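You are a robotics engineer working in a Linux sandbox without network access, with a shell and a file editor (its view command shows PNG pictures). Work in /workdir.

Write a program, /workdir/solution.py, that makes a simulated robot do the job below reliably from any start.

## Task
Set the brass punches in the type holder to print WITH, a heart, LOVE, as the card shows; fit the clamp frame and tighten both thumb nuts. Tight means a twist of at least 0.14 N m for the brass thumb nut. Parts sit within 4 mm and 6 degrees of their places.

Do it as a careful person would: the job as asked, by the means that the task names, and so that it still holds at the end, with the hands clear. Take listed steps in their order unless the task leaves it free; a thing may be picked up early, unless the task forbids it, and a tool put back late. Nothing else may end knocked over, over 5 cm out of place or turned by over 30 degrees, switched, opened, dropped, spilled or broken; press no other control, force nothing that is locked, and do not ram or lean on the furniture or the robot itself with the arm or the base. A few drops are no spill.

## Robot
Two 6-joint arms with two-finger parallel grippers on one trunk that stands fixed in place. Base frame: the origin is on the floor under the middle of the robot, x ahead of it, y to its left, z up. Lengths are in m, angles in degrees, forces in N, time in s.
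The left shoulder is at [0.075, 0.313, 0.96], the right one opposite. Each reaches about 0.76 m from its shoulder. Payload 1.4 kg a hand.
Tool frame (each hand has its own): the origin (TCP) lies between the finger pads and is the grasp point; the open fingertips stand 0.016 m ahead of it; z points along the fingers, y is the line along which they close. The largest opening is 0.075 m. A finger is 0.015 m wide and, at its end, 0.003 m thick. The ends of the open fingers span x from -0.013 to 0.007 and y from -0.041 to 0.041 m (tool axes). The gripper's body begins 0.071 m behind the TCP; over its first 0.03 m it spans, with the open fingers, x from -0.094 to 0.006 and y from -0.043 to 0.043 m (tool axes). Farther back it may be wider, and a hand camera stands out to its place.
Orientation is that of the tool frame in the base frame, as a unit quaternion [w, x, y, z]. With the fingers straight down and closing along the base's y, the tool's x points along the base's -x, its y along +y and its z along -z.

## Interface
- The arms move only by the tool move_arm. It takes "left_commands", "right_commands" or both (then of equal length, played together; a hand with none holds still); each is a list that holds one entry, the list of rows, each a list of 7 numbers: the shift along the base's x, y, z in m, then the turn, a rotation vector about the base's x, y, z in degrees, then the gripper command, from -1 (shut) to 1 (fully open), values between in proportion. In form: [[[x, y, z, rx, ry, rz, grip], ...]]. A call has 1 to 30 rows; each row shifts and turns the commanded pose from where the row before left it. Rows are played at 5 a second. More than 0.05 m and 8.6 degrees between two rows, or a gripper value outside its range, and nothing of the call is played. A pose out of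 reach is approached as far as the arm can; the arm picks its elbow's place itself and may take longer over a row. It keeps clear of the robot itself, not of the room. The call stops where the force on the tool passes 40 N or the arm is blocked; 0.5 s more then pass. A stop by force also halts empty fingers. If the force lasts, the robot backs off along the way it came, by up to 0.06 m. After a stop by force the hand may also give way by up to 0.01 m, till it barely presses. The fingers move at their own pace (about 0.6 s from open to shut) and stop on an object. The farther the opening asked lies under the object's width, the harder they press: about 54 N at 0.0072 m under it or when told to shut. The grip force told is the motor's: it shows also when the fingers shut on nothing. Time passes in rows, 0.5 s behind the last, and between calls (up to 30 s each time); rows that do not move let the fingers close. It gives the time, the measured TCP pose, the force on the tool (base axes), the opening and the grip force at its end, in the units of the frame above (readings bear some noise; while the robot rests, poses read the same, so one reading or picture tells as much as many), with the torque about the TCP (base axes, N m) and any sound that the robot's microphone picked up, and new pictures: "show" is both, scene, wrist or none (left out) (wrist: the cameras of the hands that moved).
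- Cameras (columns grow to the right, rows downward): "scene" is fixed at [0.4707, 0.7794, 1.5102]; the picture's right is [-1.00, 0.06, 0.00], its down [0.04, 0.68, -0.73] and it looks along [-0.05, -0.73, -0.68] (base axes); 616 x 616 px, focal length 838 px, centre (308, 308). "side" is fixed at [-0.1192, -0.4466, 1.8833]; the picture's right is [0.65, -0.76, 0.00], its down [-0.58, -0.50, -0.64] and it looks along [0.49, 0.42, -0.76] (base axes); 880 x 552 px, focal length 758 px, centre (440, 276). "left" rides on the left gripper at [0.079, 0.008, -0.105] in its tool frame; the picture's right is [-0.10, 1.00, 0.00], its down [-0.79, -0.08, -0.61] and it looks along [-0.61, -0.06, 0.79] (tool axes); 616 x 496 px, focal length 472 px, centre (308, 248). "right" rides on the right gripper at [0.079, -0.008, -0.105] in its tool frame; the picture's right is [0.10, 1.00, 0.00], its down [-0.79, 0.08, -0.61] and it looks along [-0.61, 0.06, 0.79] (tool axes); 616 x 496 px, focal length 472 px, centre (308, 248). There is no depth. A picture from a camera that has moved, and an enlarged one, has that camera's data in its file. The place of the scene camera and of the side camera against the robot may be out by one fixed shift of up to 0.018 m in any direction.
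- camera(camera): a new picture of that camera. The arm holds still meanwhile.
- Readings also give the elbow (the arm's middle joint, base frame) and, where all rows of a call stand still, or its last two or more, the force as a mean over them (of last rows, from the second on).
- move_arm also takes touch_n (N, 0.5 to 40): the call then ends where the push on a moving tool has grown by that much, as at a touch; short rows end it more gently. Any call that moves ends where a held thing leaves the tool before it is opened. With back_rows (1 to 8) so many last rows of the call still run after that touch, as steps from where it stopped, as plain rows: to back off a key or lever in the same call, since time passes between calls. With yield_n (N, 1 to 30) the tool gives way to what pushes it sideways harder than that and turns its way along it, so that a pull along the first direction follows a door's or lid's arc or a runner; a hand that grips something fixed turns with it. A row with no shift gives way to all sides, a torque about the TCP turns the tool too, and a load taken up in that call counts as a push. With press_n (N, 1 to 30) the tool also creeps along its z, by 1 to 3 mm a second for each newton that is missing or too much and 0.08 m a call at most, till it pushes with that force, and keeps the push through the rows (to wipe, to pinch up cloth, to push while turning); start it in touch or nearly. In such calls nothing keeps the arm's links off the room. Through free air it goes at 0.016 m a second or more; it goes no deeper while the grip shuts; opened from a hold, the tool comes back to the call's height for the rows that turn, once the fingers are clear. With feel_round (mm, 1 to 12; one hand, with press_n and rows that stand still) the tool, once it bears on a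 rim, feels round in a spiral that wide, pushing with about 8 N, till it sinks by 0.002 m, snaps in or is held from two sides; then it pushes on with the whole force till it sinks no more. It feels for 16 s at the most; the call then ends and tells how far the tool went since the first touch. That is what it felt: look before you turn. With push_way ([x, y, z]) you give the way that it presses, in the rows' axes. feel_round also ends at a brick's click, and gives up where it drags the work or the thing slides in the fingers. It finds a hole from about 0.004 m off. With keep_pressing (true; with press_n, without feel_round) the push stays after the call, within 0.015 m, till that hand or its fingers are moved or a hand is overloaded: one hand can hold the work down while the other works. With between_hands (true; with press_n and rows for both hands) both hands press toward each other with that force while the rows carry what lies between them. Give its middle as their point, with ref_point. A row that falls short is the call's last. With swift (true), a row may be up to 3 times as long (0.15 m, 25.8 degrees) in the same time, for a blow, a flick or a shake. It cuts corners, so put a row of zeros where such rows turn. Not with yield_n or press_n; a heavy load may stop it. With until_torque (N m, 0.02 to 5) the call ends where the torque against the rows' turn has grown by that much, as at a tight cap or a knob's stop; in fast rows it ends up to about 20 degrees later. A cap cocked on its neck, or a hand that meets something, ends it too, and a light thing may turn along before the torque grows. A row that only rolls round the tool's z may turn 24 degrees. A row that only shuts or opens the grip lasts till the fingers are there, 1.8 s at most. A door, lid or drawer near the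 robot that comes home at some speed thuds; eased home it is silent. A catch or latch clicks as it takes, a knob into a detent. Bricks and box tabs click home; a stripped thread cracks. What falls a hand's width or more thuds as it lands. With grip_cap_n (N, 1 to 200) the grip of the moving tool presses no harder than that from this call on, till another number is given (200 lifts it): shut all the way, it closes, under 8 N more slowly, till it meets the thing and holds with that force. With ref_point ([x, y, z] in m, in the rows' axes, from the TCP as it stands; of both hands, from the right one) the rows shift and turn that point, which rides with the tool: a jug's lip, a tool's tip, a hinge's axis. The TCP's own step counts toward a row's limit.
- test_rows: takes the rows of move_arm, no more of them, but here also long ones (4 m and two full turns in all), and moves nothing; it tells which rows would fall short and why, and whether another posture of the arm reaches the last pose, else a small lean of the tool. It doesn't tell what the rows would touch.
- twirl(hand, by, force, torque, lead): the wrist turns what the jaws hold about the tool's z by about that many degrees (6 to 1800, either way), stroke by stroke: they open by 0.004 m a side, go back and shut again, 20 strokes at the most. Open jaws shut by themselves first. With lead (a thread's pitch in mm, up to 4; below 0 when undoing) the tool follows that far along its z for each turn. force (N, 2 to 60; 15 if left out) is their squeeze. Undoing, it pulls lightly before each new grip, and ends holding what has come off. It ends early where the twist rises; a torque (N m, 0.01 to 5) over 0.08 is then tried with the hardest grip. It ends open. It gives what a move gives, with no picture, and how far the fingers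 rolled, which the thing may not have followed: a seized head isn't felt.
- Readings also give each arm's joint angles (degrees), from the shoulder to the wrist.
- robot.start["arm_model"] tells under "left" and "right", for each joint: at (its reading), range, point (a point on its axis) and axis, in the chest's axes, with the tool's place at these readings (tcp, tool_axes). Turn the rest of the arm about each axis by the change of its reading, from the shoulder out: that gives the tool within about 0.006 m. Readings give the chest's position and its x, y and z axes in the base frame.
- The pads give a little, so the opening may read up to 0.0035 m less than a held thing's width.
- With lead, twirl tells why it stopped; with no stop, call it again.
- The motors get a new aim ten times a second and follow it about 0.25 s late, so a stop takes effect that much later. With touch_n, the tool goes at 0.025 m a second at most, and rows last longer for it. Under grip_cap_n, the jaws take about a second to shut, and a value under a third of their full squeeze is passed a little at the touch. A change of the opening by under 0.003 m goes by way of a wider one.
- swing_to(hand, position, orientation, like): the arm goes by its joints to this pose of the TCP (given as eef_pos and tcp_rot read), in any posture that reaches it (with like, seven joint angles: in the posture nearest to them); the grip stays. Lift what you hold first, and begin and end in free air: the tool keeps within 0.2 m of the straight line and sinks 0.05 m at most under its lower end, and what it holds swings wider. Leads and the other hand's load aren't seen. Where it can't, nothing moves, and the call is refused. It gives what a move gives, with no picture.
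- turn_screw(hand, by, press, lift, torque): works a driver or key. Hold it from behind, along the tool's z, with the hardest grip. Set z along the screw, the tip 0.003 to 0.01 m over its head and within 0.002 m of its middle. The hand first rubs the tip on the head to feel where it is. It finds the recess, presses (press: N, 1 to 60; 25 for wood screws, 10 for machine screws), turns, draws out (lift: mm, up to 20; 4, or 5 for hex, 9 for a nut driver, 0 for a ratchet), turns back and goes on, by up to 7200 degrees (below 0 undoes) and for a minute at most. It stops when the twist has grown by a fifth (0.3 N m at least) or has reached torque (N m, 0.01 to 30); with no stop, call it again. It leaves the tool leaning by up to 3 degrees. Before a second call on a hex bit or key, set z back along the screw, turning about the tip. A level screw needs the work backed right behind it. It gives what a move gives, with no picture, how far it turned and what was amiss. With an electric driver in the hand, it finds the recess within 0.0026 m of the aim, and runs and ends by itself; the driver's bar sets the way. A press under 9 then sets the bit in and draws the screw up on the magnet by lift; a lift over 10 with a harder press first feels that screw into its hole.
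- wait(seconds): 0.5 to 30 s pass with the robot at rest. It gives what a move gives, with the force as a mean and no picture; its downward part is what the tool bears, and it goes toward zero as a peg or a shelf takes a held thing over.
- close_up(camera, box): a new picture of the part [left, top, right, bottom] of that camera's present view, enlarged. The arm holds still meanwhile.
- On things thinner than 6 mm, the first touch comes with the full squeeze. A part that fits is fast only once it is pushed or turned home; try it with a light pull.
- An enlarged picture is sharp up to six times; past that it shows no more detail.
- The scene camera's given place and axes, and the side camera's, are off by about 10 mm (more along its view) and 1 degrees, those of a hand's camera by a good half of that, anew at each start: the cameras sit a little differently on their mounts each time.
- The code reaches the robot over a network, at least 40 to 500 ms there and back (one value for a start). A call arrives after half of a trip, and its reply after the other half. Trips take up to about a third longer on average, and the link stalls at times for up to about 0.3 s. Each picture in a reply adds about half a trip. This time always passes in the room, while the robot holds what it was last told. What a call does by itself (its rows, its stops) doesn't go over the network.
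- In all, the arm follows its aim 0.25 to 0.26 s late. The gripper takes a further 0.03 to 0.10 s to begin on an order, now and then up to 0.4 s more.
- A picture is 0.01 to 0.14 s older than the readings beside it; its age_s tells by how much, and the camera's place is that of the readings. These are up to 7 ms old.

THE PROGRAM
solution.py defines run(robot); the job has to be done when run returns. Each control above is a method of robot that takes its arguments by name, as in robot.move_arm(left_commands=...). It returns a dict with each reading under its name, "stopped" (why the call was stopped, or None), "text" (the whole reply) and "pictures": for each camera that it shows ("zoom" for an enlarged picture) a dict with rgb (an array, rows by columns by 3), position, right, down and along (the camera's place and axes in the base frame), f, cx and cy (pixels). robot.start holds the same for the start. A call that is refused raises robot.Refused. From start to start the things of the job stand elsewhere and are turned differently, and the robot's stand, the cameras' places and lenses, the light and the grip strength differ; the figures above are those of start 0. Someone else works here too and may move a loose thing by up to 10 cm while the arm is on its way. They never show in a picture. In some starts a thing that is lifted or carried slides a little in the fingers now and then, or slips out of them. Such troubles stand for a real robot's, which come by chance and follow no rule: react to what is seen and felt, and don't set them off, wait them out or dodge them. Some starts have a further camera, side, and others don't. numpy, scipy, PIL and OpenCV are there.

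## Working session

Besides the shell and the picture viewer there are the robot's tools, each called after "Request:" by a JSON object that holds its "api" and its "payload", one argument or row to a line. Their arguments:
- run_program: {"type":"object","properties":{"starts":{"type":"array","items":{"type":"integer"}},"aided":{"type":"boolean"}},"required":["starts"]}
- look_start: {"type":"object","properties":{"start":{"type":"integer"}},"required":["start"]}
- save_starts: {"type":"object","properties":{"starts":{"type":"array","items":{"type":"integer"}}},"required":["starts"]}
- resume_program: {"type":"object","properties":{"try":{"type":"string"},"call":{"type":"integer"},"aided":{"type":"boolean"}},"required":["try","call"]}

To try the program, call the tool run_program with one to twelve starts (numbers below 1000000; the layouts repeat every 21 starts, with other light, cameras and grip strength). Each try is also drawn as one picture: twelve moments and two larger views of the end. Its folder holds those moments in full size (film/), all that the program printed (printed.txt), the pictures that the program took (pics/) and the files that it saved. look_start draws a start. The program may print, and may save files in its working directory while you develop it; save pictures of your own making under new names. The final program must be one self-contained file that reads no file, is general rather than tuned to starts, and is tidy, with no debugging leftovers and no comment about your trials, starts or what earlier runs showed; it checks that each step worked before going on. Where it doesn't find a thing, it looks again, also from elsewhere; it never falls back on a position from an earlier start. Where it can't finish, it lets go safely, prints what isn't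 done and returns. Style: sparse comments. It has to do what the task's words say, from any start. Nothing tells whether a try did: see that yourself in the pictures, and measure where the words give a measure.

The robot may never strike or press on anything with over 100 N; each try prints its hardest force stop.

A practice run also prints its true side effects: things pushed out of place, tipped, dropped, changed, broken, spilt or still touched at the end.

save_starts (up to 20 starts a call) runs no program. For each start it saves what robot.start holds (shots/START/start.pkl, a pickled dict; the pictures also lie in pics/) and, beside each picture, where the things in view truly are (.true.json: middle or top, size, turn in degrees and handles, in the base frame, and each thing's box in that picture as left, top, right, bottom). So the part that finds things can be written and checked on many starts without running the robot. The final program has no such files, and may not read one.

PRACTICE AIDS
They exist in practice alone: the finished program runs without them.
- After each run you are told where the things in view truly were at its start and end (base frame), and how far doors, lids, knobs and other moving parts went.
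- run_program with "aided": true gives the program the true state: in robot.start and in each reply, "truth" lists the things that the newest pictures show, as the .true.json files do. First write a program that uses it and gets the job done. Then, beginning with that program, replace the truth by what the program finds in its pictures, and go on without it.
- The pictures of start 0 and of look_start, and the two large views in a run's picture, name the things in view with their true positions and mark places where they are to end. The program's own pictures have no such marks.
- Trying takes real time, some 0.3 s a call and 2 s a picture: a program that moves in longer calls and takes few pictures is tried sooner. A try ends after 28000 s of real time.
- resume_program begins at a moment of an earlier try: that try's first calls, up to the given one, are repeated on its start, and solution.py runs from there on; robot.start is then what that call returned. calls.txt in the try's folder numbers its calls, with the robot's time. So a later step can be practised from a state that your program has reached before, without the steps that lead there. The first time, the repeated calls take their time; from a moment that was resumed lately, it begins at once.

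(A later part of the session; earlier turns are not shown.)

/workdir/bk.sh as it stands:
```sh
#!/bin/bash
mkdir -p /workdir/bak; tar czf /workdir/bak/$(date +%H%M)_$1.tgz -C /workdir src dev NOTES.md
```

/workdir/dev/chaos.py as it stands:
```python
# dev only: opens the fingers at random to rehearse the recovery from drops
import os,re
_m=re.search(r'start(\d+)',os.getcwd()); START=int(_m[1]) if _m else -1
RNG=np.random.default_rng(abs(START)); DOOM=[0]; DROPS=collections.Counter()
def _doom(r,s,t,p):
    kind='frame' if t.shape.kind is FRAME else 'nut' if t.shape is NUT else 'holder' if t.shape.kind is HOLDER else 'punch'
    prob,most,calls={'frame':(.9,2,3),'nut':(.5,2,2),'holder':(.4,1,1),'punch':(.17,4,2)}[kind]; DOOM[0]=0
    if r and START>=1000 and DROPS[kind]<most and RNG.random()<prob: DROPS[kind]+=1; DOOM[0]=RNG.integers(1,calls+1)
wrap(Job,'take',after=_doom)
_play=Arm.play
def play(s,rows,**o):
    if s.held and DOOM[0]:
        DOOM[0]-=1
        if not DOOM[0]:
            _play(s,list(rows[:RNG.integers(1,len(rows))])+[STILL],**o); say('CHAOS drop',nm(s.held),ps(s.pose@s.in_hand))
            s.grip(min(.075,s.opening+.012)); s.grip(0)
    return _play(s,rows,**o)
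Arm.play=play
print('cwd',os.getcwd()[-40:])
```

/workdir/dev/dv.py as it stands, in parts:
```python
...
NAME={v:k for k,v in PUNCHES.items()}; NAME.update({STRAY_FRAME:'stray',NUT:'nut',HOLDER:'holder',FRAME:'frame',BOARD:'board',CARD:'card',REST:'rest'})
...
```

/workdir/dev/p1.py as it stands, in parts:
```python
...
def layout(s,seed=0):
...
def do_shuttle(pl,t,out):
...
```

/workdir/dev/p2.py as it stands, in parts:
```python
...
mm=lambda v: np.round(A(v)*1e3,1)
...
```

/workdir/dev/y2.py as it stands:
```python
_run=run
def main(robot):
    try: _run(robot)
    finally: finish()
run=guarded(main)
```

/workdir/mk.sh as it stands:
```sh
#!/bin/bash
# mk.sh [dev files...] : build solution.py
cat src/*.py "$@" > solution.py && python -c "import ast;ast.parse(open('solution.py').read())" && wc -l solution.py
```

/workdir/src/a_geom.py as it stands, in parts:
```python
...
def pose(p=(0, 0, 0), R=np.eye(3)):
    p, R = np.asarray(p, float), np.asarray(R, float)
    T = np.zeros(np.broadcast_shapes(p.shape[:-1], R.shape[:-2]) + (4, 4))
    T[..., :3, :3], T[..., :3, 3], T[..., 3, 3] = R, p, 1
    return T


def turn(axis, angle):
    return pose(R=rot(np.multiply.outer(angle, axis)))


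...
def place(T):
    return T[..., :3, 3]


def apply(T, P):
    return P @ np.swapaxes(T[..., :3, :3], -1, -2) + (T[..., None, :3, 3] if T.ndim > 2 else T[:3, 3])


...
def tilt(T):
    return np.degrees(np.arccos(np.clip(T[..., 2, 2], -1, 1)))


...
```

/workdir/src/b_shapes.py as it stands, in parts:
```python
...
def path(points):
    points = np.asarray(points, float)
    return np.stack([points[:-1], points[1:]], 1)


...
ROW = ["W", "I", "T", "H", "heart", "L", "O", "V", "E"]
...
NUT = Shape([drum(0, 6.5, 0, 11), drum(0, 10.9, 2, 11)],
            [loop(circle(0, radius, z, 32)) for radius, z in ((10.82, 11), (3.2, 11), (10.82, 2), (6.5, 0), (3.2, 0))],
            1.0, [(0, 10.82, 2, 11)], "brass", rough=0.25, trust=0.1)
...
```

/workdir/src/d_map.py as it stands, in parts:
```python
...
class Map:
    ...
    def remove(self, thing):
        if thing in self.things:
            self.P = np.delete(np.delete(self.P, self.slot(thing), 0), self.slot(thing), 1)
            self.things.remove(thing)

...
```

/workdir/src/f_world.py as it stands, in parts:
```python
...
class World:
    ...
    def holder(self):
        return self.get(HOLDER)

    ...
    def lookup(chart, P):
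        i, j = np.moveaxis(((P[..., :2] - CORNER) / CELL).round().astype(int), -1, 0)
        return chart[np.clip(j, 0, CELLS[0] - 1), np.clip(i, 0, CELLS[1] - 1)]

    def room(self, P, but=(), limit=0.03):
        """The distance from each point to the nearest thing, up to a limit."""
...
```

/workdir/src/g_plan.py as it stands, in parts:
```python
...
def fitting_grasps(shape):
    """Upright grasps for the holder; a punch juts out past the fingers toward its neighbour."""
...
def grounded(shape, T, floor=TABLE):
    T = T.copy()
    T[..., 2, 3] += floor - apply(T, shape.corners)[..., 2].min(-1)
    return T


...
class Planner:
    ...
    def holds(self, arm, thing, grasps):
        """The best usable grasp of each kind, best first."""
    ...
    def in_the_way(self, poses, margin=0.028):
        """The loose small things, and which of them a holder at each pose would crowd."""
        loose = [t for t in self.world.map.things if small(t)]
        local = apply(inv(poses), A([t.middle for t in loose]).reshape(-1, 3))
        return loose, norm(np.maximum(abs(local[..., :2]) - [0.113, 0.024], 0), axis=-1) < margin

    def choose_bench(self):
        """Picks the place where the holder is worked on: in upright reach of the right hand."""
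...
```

```bash
cd /workdir && cat > dev/p5.py <<'E'
import sys; sys.path[:0]=['/workdir/dev']
from p2 import *
for s in map(int,sys.argv[1:]):
    w=layout(s); pl=Planner(w); rng=np.random.default_rng(s); pl.choose_bench()
    for t in list(w.map.things):
        if t.shape.glyph and NAME[t.shape] in ROW: w.map.remove(t)
    loose,m=pl.in_the_way(pl.bench.T[None])
    for t,k in zip(loose,m[0]):
        if k: w.map.remove(t)
    w.holder.T=pl.bench.T; t=next((t for t in w.map.things if t.shape is NUT),None)
    for n in range(3*bool(t)):
        while True:
            p=place(pl.bench.T)+[rng.uniform(-.03,.12),rng.uniform(-.15,.15),0]
            t.T=grounded(NUT,pose(p)@turn(Z,rng.uniform(0,360))@turn(X,90)@turn(Z,rng.uniform(0,360)))
            if w.room(apply(t.T,NUT.dots[0]),[t]).min()>0 and w.lookup(w.to_edge,p)>.01: break
        out=[]; t0=time.time(); res='LOOP'
        for _ in range(5):
            P=pl.holds(w.arms['right'],t,fitting_grasps(NUT)) if tilt(t.T)<14 else []
            if P and P[0].cost<1: res='ok'; break
            if not do_shuttle(pl,t,out): res='NONE'; break
        print(s,mm(p[:2]).round(),res,*out,'%.1fs'%(time.time()-t0),flush=True)
E
export OMP_NUM_THREADS=1; python dev/p5.py 0 2 4 6 & python dev/p5.py 1 3 5 7; wait; (python dev/p1.py 0 2 4 6 8 10 12 14 16 18 > /tmp/a.txt & python dev/p1.py 1 3 5 7 9 11 13 15 17 19 20 > /tmp/b.txt; wait); cat /tmp/a.txt /tmp/b.txt | grep -c .; cat /tmp/a.txt /tmp/b.txt | grep "NONE\|push\|Error\|BENCH" | cut -c1-400; head -3 /tmp/a.txt | cut -c1-420
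```

```text
0 [ 548. -269.] ok r24°(0.9) 3.0s
1 [451. -89.] ok r20°(1.0) 4.0s
0 [ 544. -235.] ok r42°(0.7) 3.2s
1 [ 518. -157.] ok r26°(0.8) 3.6s
1 [398. -83.] ok l32°(0.9) 5.1s
0 [525. -83.] ok pushr18°@90 r51°(1.2) 9.1s
3 [ 502. -352.] ok r27°(3.8) l42°(0.7) 5.6s
2 [ 457. -245.] ok r12°(1.3) 4.6s
3 [ 497. -298.] ok r43°(0.7) 2.6s
2 [ 440. -169.] ok r36°(1.3) 4.2s
3 [ 476. -266.] ok r41°(0.8) 3.5s
2 [ 470. -268.] ok r22°(0.9) 3.7s
5 [ 549. -252.] ok r37°(0.9) 3.7s
4 [ 453. -417.] ok r42°(0.7) 2.7s
5 [ 493. -202.] ok r44°(1.2) 4.0s
5 [ 511. -413.] ok r31°(0.9) 3.3s
4 [ 427. -293.] ok r34°(1.4) 4.9s
4 [ 507. -251.] ok r26°(3.7) r38°(1.0) 4.8s
7 [ 529. -148.] ok r36°(1.1) 4.4s
6 [ 522. -148.] ok r49°(0.9) 3.4s
7 [ 420. -122.] ok r24°(1.0) 5.1s
6 [ 476. -301.] ok r40°(1.3) 3.2s
7 [ 502. -272.] ok r42°(0.7) 3.5s
6 [375. -44.] ok r44°(0.7) 3.1s
21
0 11 b(0.57 0.20) bench 0.482 -0.200 -90 c2.6 clear nut r0°(0.3) HOLDER r25°s25 w10 |W l12°(0.3) |I/90 l36°s12(2.3) |T l12°(0.6) |H l0°(0.2) |heart l42°(1.1) |L l0°(0.2) |O l36°(1.0) |V l18°(0.4) |E/90 l36°(1.6) |nut |nut FRAME r30°(0.2) 7s
2 11 b(0.52 0.15) bench 0.422 -0.296 -84 c2.0 HOLDER r15°s15 w10 |W/39 l48°(1.0) |I l24°(0.6) |T l24°(0.7) |H l24°(0.6) |heart r6°(0.3) |L l18°(0.4) |O r42°(1.1) |V |E l12°(0.3) |nut |nut FRAME r0°(0.0) 8s
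4 11 b(0.47 0.05) bench 0.392 -0.380 -84 c1.2 clear nut r0°(0.3) HOLDER r0° w48 |W l24°(0.5) |I r36°(0.4) |T r6°(0.1) |H r6°(0.1) |heart r24°(0.3) |L l18°(0.5) |O |V r36°(0.6) |E/35 r23°(0.4) |nut |nut FRAME r0°(0.0) 9s
```

```bash
cd /workdir && ./bk.sh pre035 && ./mk.sh dev/tail.py dev/jobtail.py dev/chaos.py dev/y2.py && wc -l solution.py src/*.py && python -c "import ast;ast.parse(open('solution.py').read())"
```

```text
2250 solution.py
  2250 solution.py
   129 src/a_geom.py
   216 src/b_shapes.py
   321 src/c_view.py
   138 src/d_map.py
   150 src/e_arm.py
   320 src/f_world.py
   313 src/g_plan.py
   507 src/h_job.py
  4344 total
```

```bash
cd /workdir && cat src/h_job.py
```

```text
# ---------------------------------------------------------------- the job

SNUG, TIGHT = 0.17, 0.22
NUT_GRIP, THREAD_START, PITCH = tips_at(0, 0, 3, 0), 27.5, 1.0
SWINGS = [shift(x) @ about(0.011 * Z, turn(Y, angle)) for angle, x in grid([0, -10, 10, -22, 22], [0, -0.002, 0.002])]
ASIDE = np.r_[np.zeros((2, 2)), circle(0, 1, 0, 6)[[0, 3, 1, 4, 2, 5], :2]] * MM
FACE, HOLES = 0.024 * Z, A([-STUD * X, STUD * X]) * MM


def seated(seat, goal):
    off = abs(apply(seat, FACE) - apply(goal, FACE))
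    return (off < A([4, 1.8, 2.8]) * MM).all() and norm(rotvec(seat @ inv(goal))) < 12


class Job:
    def __init__(self, robot):
        self.robot, self.world = robot, World(robot)
        self.map, self.planner, self.right = self.world.map, Planner(self.world), self.world.arms["right"]
        self.row, self.nuts, self.origin = [], {}, None
        self.twists, self.misses = collections.Counter(), collections.Counter()

    def loose(self, shape):
        """The loose things that are, or may be, of a shape; the likeliest first."""
        known = self.world.get(shape)
        if known or shape.radius > 0.03:
            return [known] * bool(known)
        maybe = [t for t in self.map.things if t.shape is shape or (shape.glyph and t.shape.glyph and not t.named)]
        return sorted(maybe, key=lambda t: abs(width_of(t.shape) - width_of(shape)) + 0.0005 * t.moves)

    def find(self, shape):
        for _ in range(3):
            if not self.loose(shape):
                self.world.survey(lambda: self.loose(shape))
        if not self.loose(shape):
            raise Trouble("a part is nowhere to be seen")
        return self.loose(shape)[0]

    def look(self, arm, thing):
        """Measures a thing afresh with a hand's camera; gives the view, or None if it does not show there."""
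        if thing not in self.map.things:
            return None
        self.map.loosen(thing, [0.002, 0.002, 0.0003, 0, 0, 0.0005 / thing.shape.radius])
        view = self.world.scan(arm.side, thing.middle, 0.05)
        return view if thing in view.seen else None

    def look_again(self, arm, thing):
        """Looks from higher up, and for a thing that does not show there, all round."""
        arm.travel(arm.within_reach([shift(z=0.05) @ arm.pose], 1)[0])
        view = self.look(arm, thing)
        if not view:
            self.map.remove(thing)
            self.world.scan(arm.side)
        return view

    def check_hold(self, arm, view):
        """Measures how the held thing sits in the fingers; tells whether it could."""
        tool, down = self.world.aim(view).hand.T, -self.origin.release[2, :3]
        slid = [tool @ swing @ arm.in_hand @ pose(sag * MM * down) for swing in SWINGS for sag in range(0, 16, 3)]
        for freedom in (PINCHED, LOOSE):
            T = self.world.measure(view, arm.held, slid, freedom, tool[:3, :3])
            if T is not None:
                arm.in_hand = inv(tool) @ T
                return True
        return False

    # ------------------------------------------------------------ picking up and setting down

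    def approach(self, thing, plan):
        """Looks at a thing from close above and brings the fingers down to it; tells whether they got there."""
        arm, grasp = plan.arm, plan.grasp
        back, failure = shift(z=-HOVER * (1 if small(thing) else 1.5)), (thing, arm, grasp.kind)
        self.planner.failures[failure] += 0.02
        arm.asked = plan.spread if small(thing) else 0.075
        arm.travel(thing.T @ grasp.pick @ back)
        if not self.look(arm, thing):
            self.planner.failures[failure] += 0.4
            self.look_again(arm, thing)
            return False
        goal, arm.asked = thing.T @ grasp.pick, plan.spread
        off = between(arm.pose, goal @ back)
        if norm(off[:3]) > 0.008 or norm(off[3:]) > 0.1 or arm.reach(goal) < -3 or np.isinf(
                self.planner.crowding(thing, goal, grasp.width, plan.spread, 0.0005)):
            return False
        leeway = 1 + 1.5 * arm.stretch(goal)
        if arm.go(goal @ shift(z=-0.028), within=1.5 * leeway) and arm.go(goal, within=leeway * A([0.8, 1, 0.7])):
            return True
        self.planner.failures[failure] += 0.5
        arm.go(goal @ back)
        return False

    def take(self, thing, plan):
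        arm, grasp = plan.arm, plan.grasp
        if not self.approach(thing, plan):
            return False
        if thing.shape is STRAY_FRAME:
            arm.push(-0.0015 * Z)
        arm.grip(0)
        if not max(0.003, grasp.width - 0.006) < arm.opening < grasp.width + 0.009:
            self.planner.failures[thing, arm, grasp.kind] += 0.5
            arm.grip(plan.spread)
            arm.go(arm.pose @ shift(z=-HOVER))
            return False
        self.map.remove(thing)
        self.origin = plan._replace(release=arm.pose @ inv(grasp.hold))
        arm.held, arm.in_hand, arm.least = thing, inv(grasp.hold), max(0.002, grasp.width - 0.0075)
        arm.push(0.028 * Z, step=0.007)
        arm.ahead = STILL
        return True

    def nudge(self, thing, plan):
        arm = plan.arm
        if self.approach(thing, plan):
            thing.moves += 1
            arm.go(plan.release @ arm.pose, 0.008)
            self.map.put(thing, pose(0.8 * place(plan.release)) @ thing.T, 0.008)
            arm.go(arm.pose @ shift(z=-HOVER))
            if not self.look(arm, thing):
                self.look_again(arm, thing)

    def let_go(self, arm, gap=0.01):
        thing, arm.held = arm.held, None
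        thing.T = arm.pose @ arm.in_hand
        arm.grip(min(0.075, arm.opening + 0.002 + gap))
        arm.go(arm.pose @ shift(z=-HOVER), step=0.008)
        return thing

    def set_down(self, plan, floor=TABLE):
        arm, thing = plan.arm, plan.arm.held
        arm.travel(shift(z=0.035) @ plan.release @ plan.grasp.hold)
        view = self.world.scan(arm.side, apply(plan.release, thing.shape.middle), 0.05)
        self.check_hold(arm, view)
        tools = [plan.release @ inv(arm.in_hand), plan.release @ plan.grasp.hold]
        tools = [grounded(thing.shape, tool @ arm.in_hand, floor - 0.0003) @ inv(arm.in_hand) for tool in tools]
        tool = tools[int(np.isinf(strain(arm, shift(z=0.002) @ tools[0])))]
        if arm.go(shift(z=0.01) @ tool, within=3) or arm.force[2] < 10:
            arm.go(tool, 0.004, (3, 3, 1), 2)
        T = self.let_go(arm).T
        if thing.shape.kind is HOLDER:
            thing.floor = TABLE
        self.map.put(thing, flat(*T[:2, 3], heading(T[:3, 0]), floor) if tilt(T) < 45 else T)
        self.look(arm, thing)

    def put_back(self):
        corners = apply(self.origin.release, self.origin.arm.held.shape.corners)
        self.set_down(self.origin, max(TABLE, corners[:, 2].min()))

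    def shuttle(self, thing):
        """Brings a small thing a step nearer to being fitted; if it is hemmed in, a neighbour goes first."""
        spares = [shape for name, shape in PUNCHES.items() if name not in ROW]
        others = [t for t in self.map.things if small(t) and t is not thing and t.moves < 6
                  and not (t.named and t.shape in spares) and norm(t.middle - thing.middle) < 0.16]
        for each in [thing] + sorted(others, key=lambda t: norm(t.middle - thing.middle) + 0.1 * t.moves):
            plan = each.moves < 9 and self.planner.shuttle(each)
            if plan:
                if self.take(each, plan):
                    each.moves += 1
                    self.set_down(plan)
                return
            plan = each is thing and thing.moves < 9 and tilt(thing.T) > 20 and self.planner.nudge(thing)
            if plan:
                return self.nudge(thing, plan)
        raise Trouble("a part cannot be taken where it lies")

    def fetch(self, thing):
        """Takes a small thing as it is needed for fitting, or works toward that; tells whether it is in the hand."""
        ready = tilt(thing.T) < 14 and (thing.named or thing.shape is NUT)
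        plans = self.planner.holds(self.right, thing, fitting_grasps(thing.shape)) if ready else []
        if plans and plans[0].cost < 1 + 0.2 * max(0, thing.moves - 1):
            return self.take(thing, plans[0])
        self.shuttle(thing)
        return False

    # ------------------------------------------------------------ the steps

    def bring_holder(self, holder):
        planner = self.planner
        loose, (crowded,) = planner.in_the_way(planner.bench.T[None])
        if crowded.any():
            return self.shuttle(loose[crowded.argmax()])
        plan = planner.transfer(holder, planner.bench.T)
        if not plan:
            raise Trouble("the holder cannot be brought within reach")
        if self.take(holder, plan):
            self.set_down(plan)

    def read_seat(self, view, holder, punch):
        """Where a punch of the row sits as a view shows it, or None if it is not seated there."""
        T, goal = self.world.measure(self.world.aim(view), punch), self.world.fitted[punch]
        if T is None or not seated(inv(holder.T) @ T, goal):
            return None
        face = view.on_plane(view.project(apply(T, FACE)), apply(punch.T, FACE)[2])
        return shift(apply(inv(holder.T), face)[0] - goal[0, 3]) @ goal

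    def sight(self, arm, holder):
        """Measures the holder, the end of its row and the held part in one view; tells whether the holder is there."""
        view = self.look(arm, holder)
        if view:
            self.check_hold(arm, view)
            for punch in self.row[-1:] * (holder.shape is HOLDER):
                seat = self.read_seat(view, holder, punch)
                if seat is not None:
                    self.world.fitted[punch] = seat
        return bool(view)

    @staticmethod
    def seat(arm, holder, goal, rim, tries):
        """Lowers the held part past a rim onto a pose in the holder; if it lands on the rim, it is tried beside."""
        height = lambda: (inv(holder.T) @ arm.pose @ arm.in_hand - goal)[2, 3]
        for aside in tries:
            arm.go(holder.T @ shift(*aside, rim + 0.002) @ goal @ inv(arm.in_hand), 0.005, (0.6, 0.45, 1.3))
            for _ in range(2):
                arm.push(-(height() + 0.0005) * Z)
                if height() < 0.0015 or arm.force[2] > 6:
                    break
            if height() < 0.45 * rim:
                return True
        return False

    def set_punch(self, punch, holder):
        arm, fitted, width = self.right, self.world.fitted, width_of(punch.shape)
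        flip = turn(Z, 0 if arm.in_hand[0, 0] > 0 else 180)
        at = lambda x, up=0.0: shift(x, 0, POCKET_FLOOR * MM + up) @ flip

        def tool(back, up):
            end = fitted[self.row[-1]][0, 3] - width_of(self.row[-1].shape) / 2 if self.row else POCKET_END * MM
            return holder.T @ at(end - width / 2 - back, up) @ inv(arm.in_hand)

        for viewpoint in ((0.005, 0.034), (0.025, 0.04), (-0.012, 0.055)):
            arm.travel(tool(*viewpoint))
            if not self.sight(arm, holder):
                continue
            if arm.reach(tool(0, 0)) < -2 or tilt(tool(0, 0)) < 160:
                break
            arm.go(tool(0.005, 0.028), within=1.5)
            arm.go(tool(0.004, 0.009), within=2)
            self.sight(arm, holder)
            goal = at(self.close_row(arm, holder) - 0.0014 if self.row else PACKED[0] - 0.003)
            if self.seat(arm, holder, goal, 0.0056, ASIDE[:, ::-1] * (0.4, 1)):
                self.let_go(arm, 0.008)
                return self.confirm_punch(punch, holder, goal)
            arm.go(tool(0.005, 0.034))
        self.put_back()

    def close_row(self, arm, holder):
        """Shoves the row together with the held punch; gives the place at which that then stands."""
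        along = lambda: (inv(holder.T) @ arm.pose @ arm.in_hand)[0, 3]
        arm.push((np.clip(PACKED[len(self.row)] - along(), 0.002, 0.012) + 0.008) * holder.T[:3, 0], step=0.002)
        for punch, x in zip(self.row, PACKED):
            self.world.fitted[punch][0, 3] = x
        return along()

    def confirm_punch(self, punch, holder, goal):
        """Adds a punch to the row if it shows seated; if not, it counts as loose again."""
        arm, fitted = self.right, self.world.fitted
        fitted[punch] = goal
        for _ in range(2):
            view = self.look(arm, holder)
            seat = view and self.read_seat(view, holder, punch)
            if seat is not None:
                fitted[punch] = seat
                return self.row.append(punch)
            arm.travel(shift(z=0.02) @ arm.pose)
        self.map.put(punch, holder.T @ fitted.pop(punch))
        if not self.look(arm, punch):
            self.look_again(arm, punch)

    def check_row(self, holder):
        """Reads the whole row over; from a punch that is amiss on, it has to be set anew."""
        world, found = self.world, set()
        for x, y, z in ((25, 0, 70), (-35, 0, 70), (0, 8, 85), (-50, -8, 60), (35, -8, 60)):
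            self.right.travel(holder.T @ tips_at(x, y, z, 180))
            view = self.look(self.right, holder)
            found |= {punch for punch in self.row if view and punch not in found and view.inside(punch.middle, 70)
                      and self.read_seat(view, holder, punch) is not None}
            if len(found) == len(ROW):
                holder.shape = world.base = SET_HOLDER
                return world.fitted.clear()
        if not view:
            return self.look_again(self.right, holder)
        while any(punch not in found for punch in self.row):
            punch = self.row.pop()
            self.map.put(punch, holder.T @ world.fitted.pop(punch))
        world.scan("right")

    def fit_frame(self, frame, holder):
        seat = shift(z=FRAME_SEAT * MM)
        plan = self.planner.transfer(frame, holder.T @ shift(z=0.004) @ seat)
        if not plan:
            raise Trouble("the frame cannot be brought onto the holder")
        if not self.take(frame, plan):
            return
        arm = plan.arm
        tool = lambda up: holder.T @ shift(z=up) @ seat @ inv(arm.in_hand)
        for height in (0.04, 0.055, 0.034):
            arm.travel(tool(height))
            if not self.sight(arm, holder):
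                continue
            arm.go(tool(0.026), within=1.5)
            self.sight(arm, holder)
            arm.go(tool(0.0205), within=(1.2, 0.7, 1.5))
            if self.seat(arm, holder, shift(z=0.007) @ seat, 0.007, ASIDE * (1.6, 0.7)):
                arm.push(-(arm.pose - tool(0.001))[2, 3] * Z)
                self.let_go(arm, 0.012)
                return self.confirm_frame(arm, frame, holder)
            arm.go(tool(0.035))
        self.put_back()

    def confirm_frame(self, arm, frame, holder):
        world = self.world
        view = self.look(arm, holder) or world.view(arm.side)
        frame.T = holder.T @ shift(z=FRAME_SEAT * MM)
        raised = [frame.T @ shift(z=z) @ turn(Y, pitch) for z, pitch in ((0.007, 4), (0.007, -4), (0.015, 0))]
        for freedom in (ROCKING, LOOSE):
            T = world.measure(view, frame, raised, freedom, holder.T[:3, :3])
            if T is not None:
                if norm(apply(T, HOLES) - apply(frame.T, HOLES), axis=1).max() < 0.0045:
                    holder.shape = world.base = CLAMPED_HOLDER
                else:
                    frame.shape, frame.floor = STRAY_FRAME, None
                    self.map.put(frame, T)
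                return

    # ------------------------------------------------------------ the nuts

    def stroke(self, holder, stud, height):
        """A nut's poses along the longest turn that the hand can give it on a stud."""
        at = lambda angles: holder.T @ shift(stud * MM, 0, height * MM) @ turn(Z, -angles)
        angles = np.arange(0, 720, 3)
        tools = at(angles) @ NUT_GRIP
        free = np.minimum(self.right.reach(tools), self.right.reach(tools @ shift(z=-HOVER))) > 5
        free &= self.world.room_for_hand(tools, 0.034) > -0.005
        best = max(np.split(angles, np.flatnonzero(~free)), key=len)[1:]
        if len(best) < 15:
            raise Trouble("there is no room to turn a nut")
        best = np.linspace(best[0], best[-1], len(best) // 4 + 2)
        return pose(np.outer(best[0] - best, Z) * PITCH * MM / 360) @ at(best)

    def mount(self, nut, stud):
        self.map.remove(nut)
        self.nuts[stud], self.twists[stud], self.misses[stud] = nut, 0, 0
        self.world.fitted[nut] = shift(stud * MM, 0, THREAD_START * MM)

    def bring_nut(self, nut, holder):
        free = [stud for stud in (STUD, -STUD) if stud not in self.nuts]
        for stud in free:
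            if norm(place(inv(holder.T) @ nut.T)[:2] - [stud * MM, 0]) < 0.004 and tilt(nut.T) < 10:
                return self.mount(nut, stud)
        if self.fetch(nut):
            self.start_nut(nut, holder, free[0])

    def start_nut(self, nut, holder, stud):
        """Sets the held nut on a stud and turns it, till a light pull shows that the thread has it."""
        arm = self.right

        def poses(up):
            way = self.stroke(holder, stud, THREAD_START + up) @ turn(Z, heading((NUT_GRIP @ arm.in_hand)[:3, 0]))
            return way[int(skip * len(way)):]

        for skip, spread in ((0.45, 1.8), (0.25, 3.0), (0.6, 2.4)):
            arm.travel(poses(24)[0] @ inv(arm.in_hand))
            if not self.sight(arm, holder) or tilt(arm.in_hand) < 165:
                continue
            arm.go(poses(9)[0] @ inv(arm.in_hand), within=1.5)
            self.sight(arm, holder)
            self.seat(arm, holder, inv(holder.T) @ poses(-1)[0], 0.0035, ASIDE * spread)
            arm.follow(poses(-2)[1:] @ inv(arm.in_hand), until_torque=TIGHT)
            low = arm.pose
            arm.follow([shift(z=0.007) @ low], 0.003)
            if (arm.pose - low)[2, 3] / MM + arm.force[2] / 2 < -0.5:
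                arm.follow([low], 0.003)
                self.let_go(arm, 0.012)
                return self.mount(nut, stud)
            arm.go(shift(z=0.02) @ low)
        self.put_back()

    def sight_nut(self, holder, stud):
        """Measures a nut on its stud, and by it the holder if too little of that shows; tells whether it is there."""
        world, nut = self.world, self.nuts[stud]
        self.map.loosen(holder, [0.002, 0.002, 0, 0, 0, 0.01])
        view = world.view("right")
        seen = world.track(view, holder)
        fit = refit(world.aim(view), NUT, [nut.T], 0.008, nut, A([0.003, 0.003, 0.002, 0.02, 0.02, 0.02]))
        if fit.support < 0.55:
            return False
        off = place(fit.T) - place(nut.T)
        if not seen:
            holder.T = shift(*off[:2]) @ holder.T
        world.fitted[nut][2, 3] = np.clip(world.fitted[nut][2, 3] + off[2], NUT_SEAT * MM, STUD_TOP * MM)
        return True

    def turn_nut(self, holder, stud):
        """Gives a nut one stroke: briskly while it runs down, and once it bears, slowly till it is tight."""
        arm, snug = self.right, self.twists[stud] > 0
        tools = lambda: np.array_split(self.stroke(holder, stud, NUT_SEAT) @ NUT_GRIP, 1 + 2 * snug)[int(snug)]
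        arm.asked = 0.034
        arm.travel(tools()[0] @ shift(z=-HOVER))
        if not self.sight_nut(holder, stud):
            self.misses[stud] += 1
            self.look_again(arm, holder)
            if self.misses[stud] > 2:
                del self.world.fitted[self.nuts.pop(stud)]
            return
        way, stopped = tools(), None
        if arm.go(way[0] @ shift(z=-0.02), within=2) and arm.go(way[0], within=(0.8, 1.2, 1.2), tries=3):
            arm.grip(0)
            if abs(arm.opening - 0.021) < 0.003:
                reply = arm.follow(way[1:], spin=2 if snug else 13, until_torque=TIGHT if snug else SNUG)
                self.misses[stud], stopped = 0, reply["stopped"]
            arm.grip(0.034)
        arm.go(arm.pose @ shift(z=-HOVER))
        bears = stopped and "torque" in stopped and self.world.fitted[self.nuts[stud]][2, 3] < (NUT_SEAT + 3.5) * MM
        self.twists[stud] = self.twists[stud] + 1 if bears else 0

    def step(self):
        """Does the next thing that is needed; tells whether there was any."""
        world, planner = self.world, self.planner
        holder = self.find(HOLDER)
        off_bench = lambda: not (planner.bench and holder.floor) or gap_between(HOLDER, holder.T, planner.bench.T) > 0.015
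        if off_bench():
            if not world.clamped:
                self.find(FRAME)
            planner.choose_bench()
        if off_bench():
            self.bring_holder(holder)
        elif len(self.row) < len(ROW):
            punch = self.find(PUNCHES[ROW[len(self.row)]])
            if self.fetch(punch):
                self.set_punch(punch, holder)
        elif holder.shape is HOLDER:
            self.check_row(holder)
        elif not world.clamped:
            self.fit_frame(self.find(FRAME), holder)
        elif len(self.nuts) < 2:
            self.bring_nut(self.find(NUT), holder)
        elif min(self.twists[stud] for stud in self.nuts) < 3:
            self.turn_nut(holder, min(self.nuts, key=lambda stud: self.twists[stud]))
        else:
            return False
        return True

    def recover(self, arm):
        """Frees a hand after a mishap: what it still holds goes back, what it lost is looked for."""
        if arm.opening > arm.least:
            return self.put_back()
        thing, arm.held, holder = arm.held, None, self.world.holder
        arm.go(arm.within_reach([shift(z=0.04) @ arm.pose], 1)[0])
        arm.grip(0.075)
        if thing.shape.kind is FRAME and holder and holder.distance(place(arm.pose) * [1, 1, 0] + TABLE * Z) < 0.02:
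            self.confirm_frame(arm, thing, holder)
        self.world.scan(arm.side)

    def begin(self):
        for arm in self.world.arms.values():
            self.world.calibrate(arm)
        views = self.world.survey()
        if not self.world.complete():
            views += self.world.survey(self.world.complete)
        self.world.chart_table(views)

    def work(self):
        troubles, surveyed, steps = 0, 0, collections.Counter()
        while True:
            stage = len(self.row), self.world.base, len(self.nuts)
            steps[stage] += 1
            if steps[stage] > (90 if len(self.nuts) == 2 else 36):
                raise Trouble("too many tries came to nothing")
            try:
                for arm in self.world.arms.values():
                    if arm.held:
                        self.recover(arm)
                if surveyed < troubles:
                    surveyed = troubles
                    self.world.survey()
                if not self.step():
                    return
            except Slipped:
                pass
            except (Trouble, self.robot.Refused):
                troubles += 1
                if troubles > 4:
                    raise

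    def undone(self):
        punches = ["the punches " + " ".join(ROW[len(self.row):])] * (len(self.row) < len(ROW))
        loose = 2 - sum(self.twists[stud] > 0 for stud in self.nuts)
        return punches + ["the clamp frame"] * (not self.world.clamped) + ["%d of the nuts" % loose] * (loose > 0)

    def withdraw(self):
        for arm in self.world.arms.values():
            with contextlib.suppress(Trouble, self.robot.Refused):
                if arm.held:
                    self.recover(arm)
            with contextlib.suppress(Trouble, self.robot.Refused):
                if arm.held:
                    self.let_go(arm)
                arm.travel(arm.home)


def run(robot):
    job = Job(robot)
    try:
        job.begin()
        job.work()
    except (Trouble, robot.Refused) as trouble:
        print("Stopped: %s." % trouble)
    job.withdraw()
    print("Not done: %s." % ", ".join(job.undone()) if job.undone() else "The type is set and both nuts are tight.")
```

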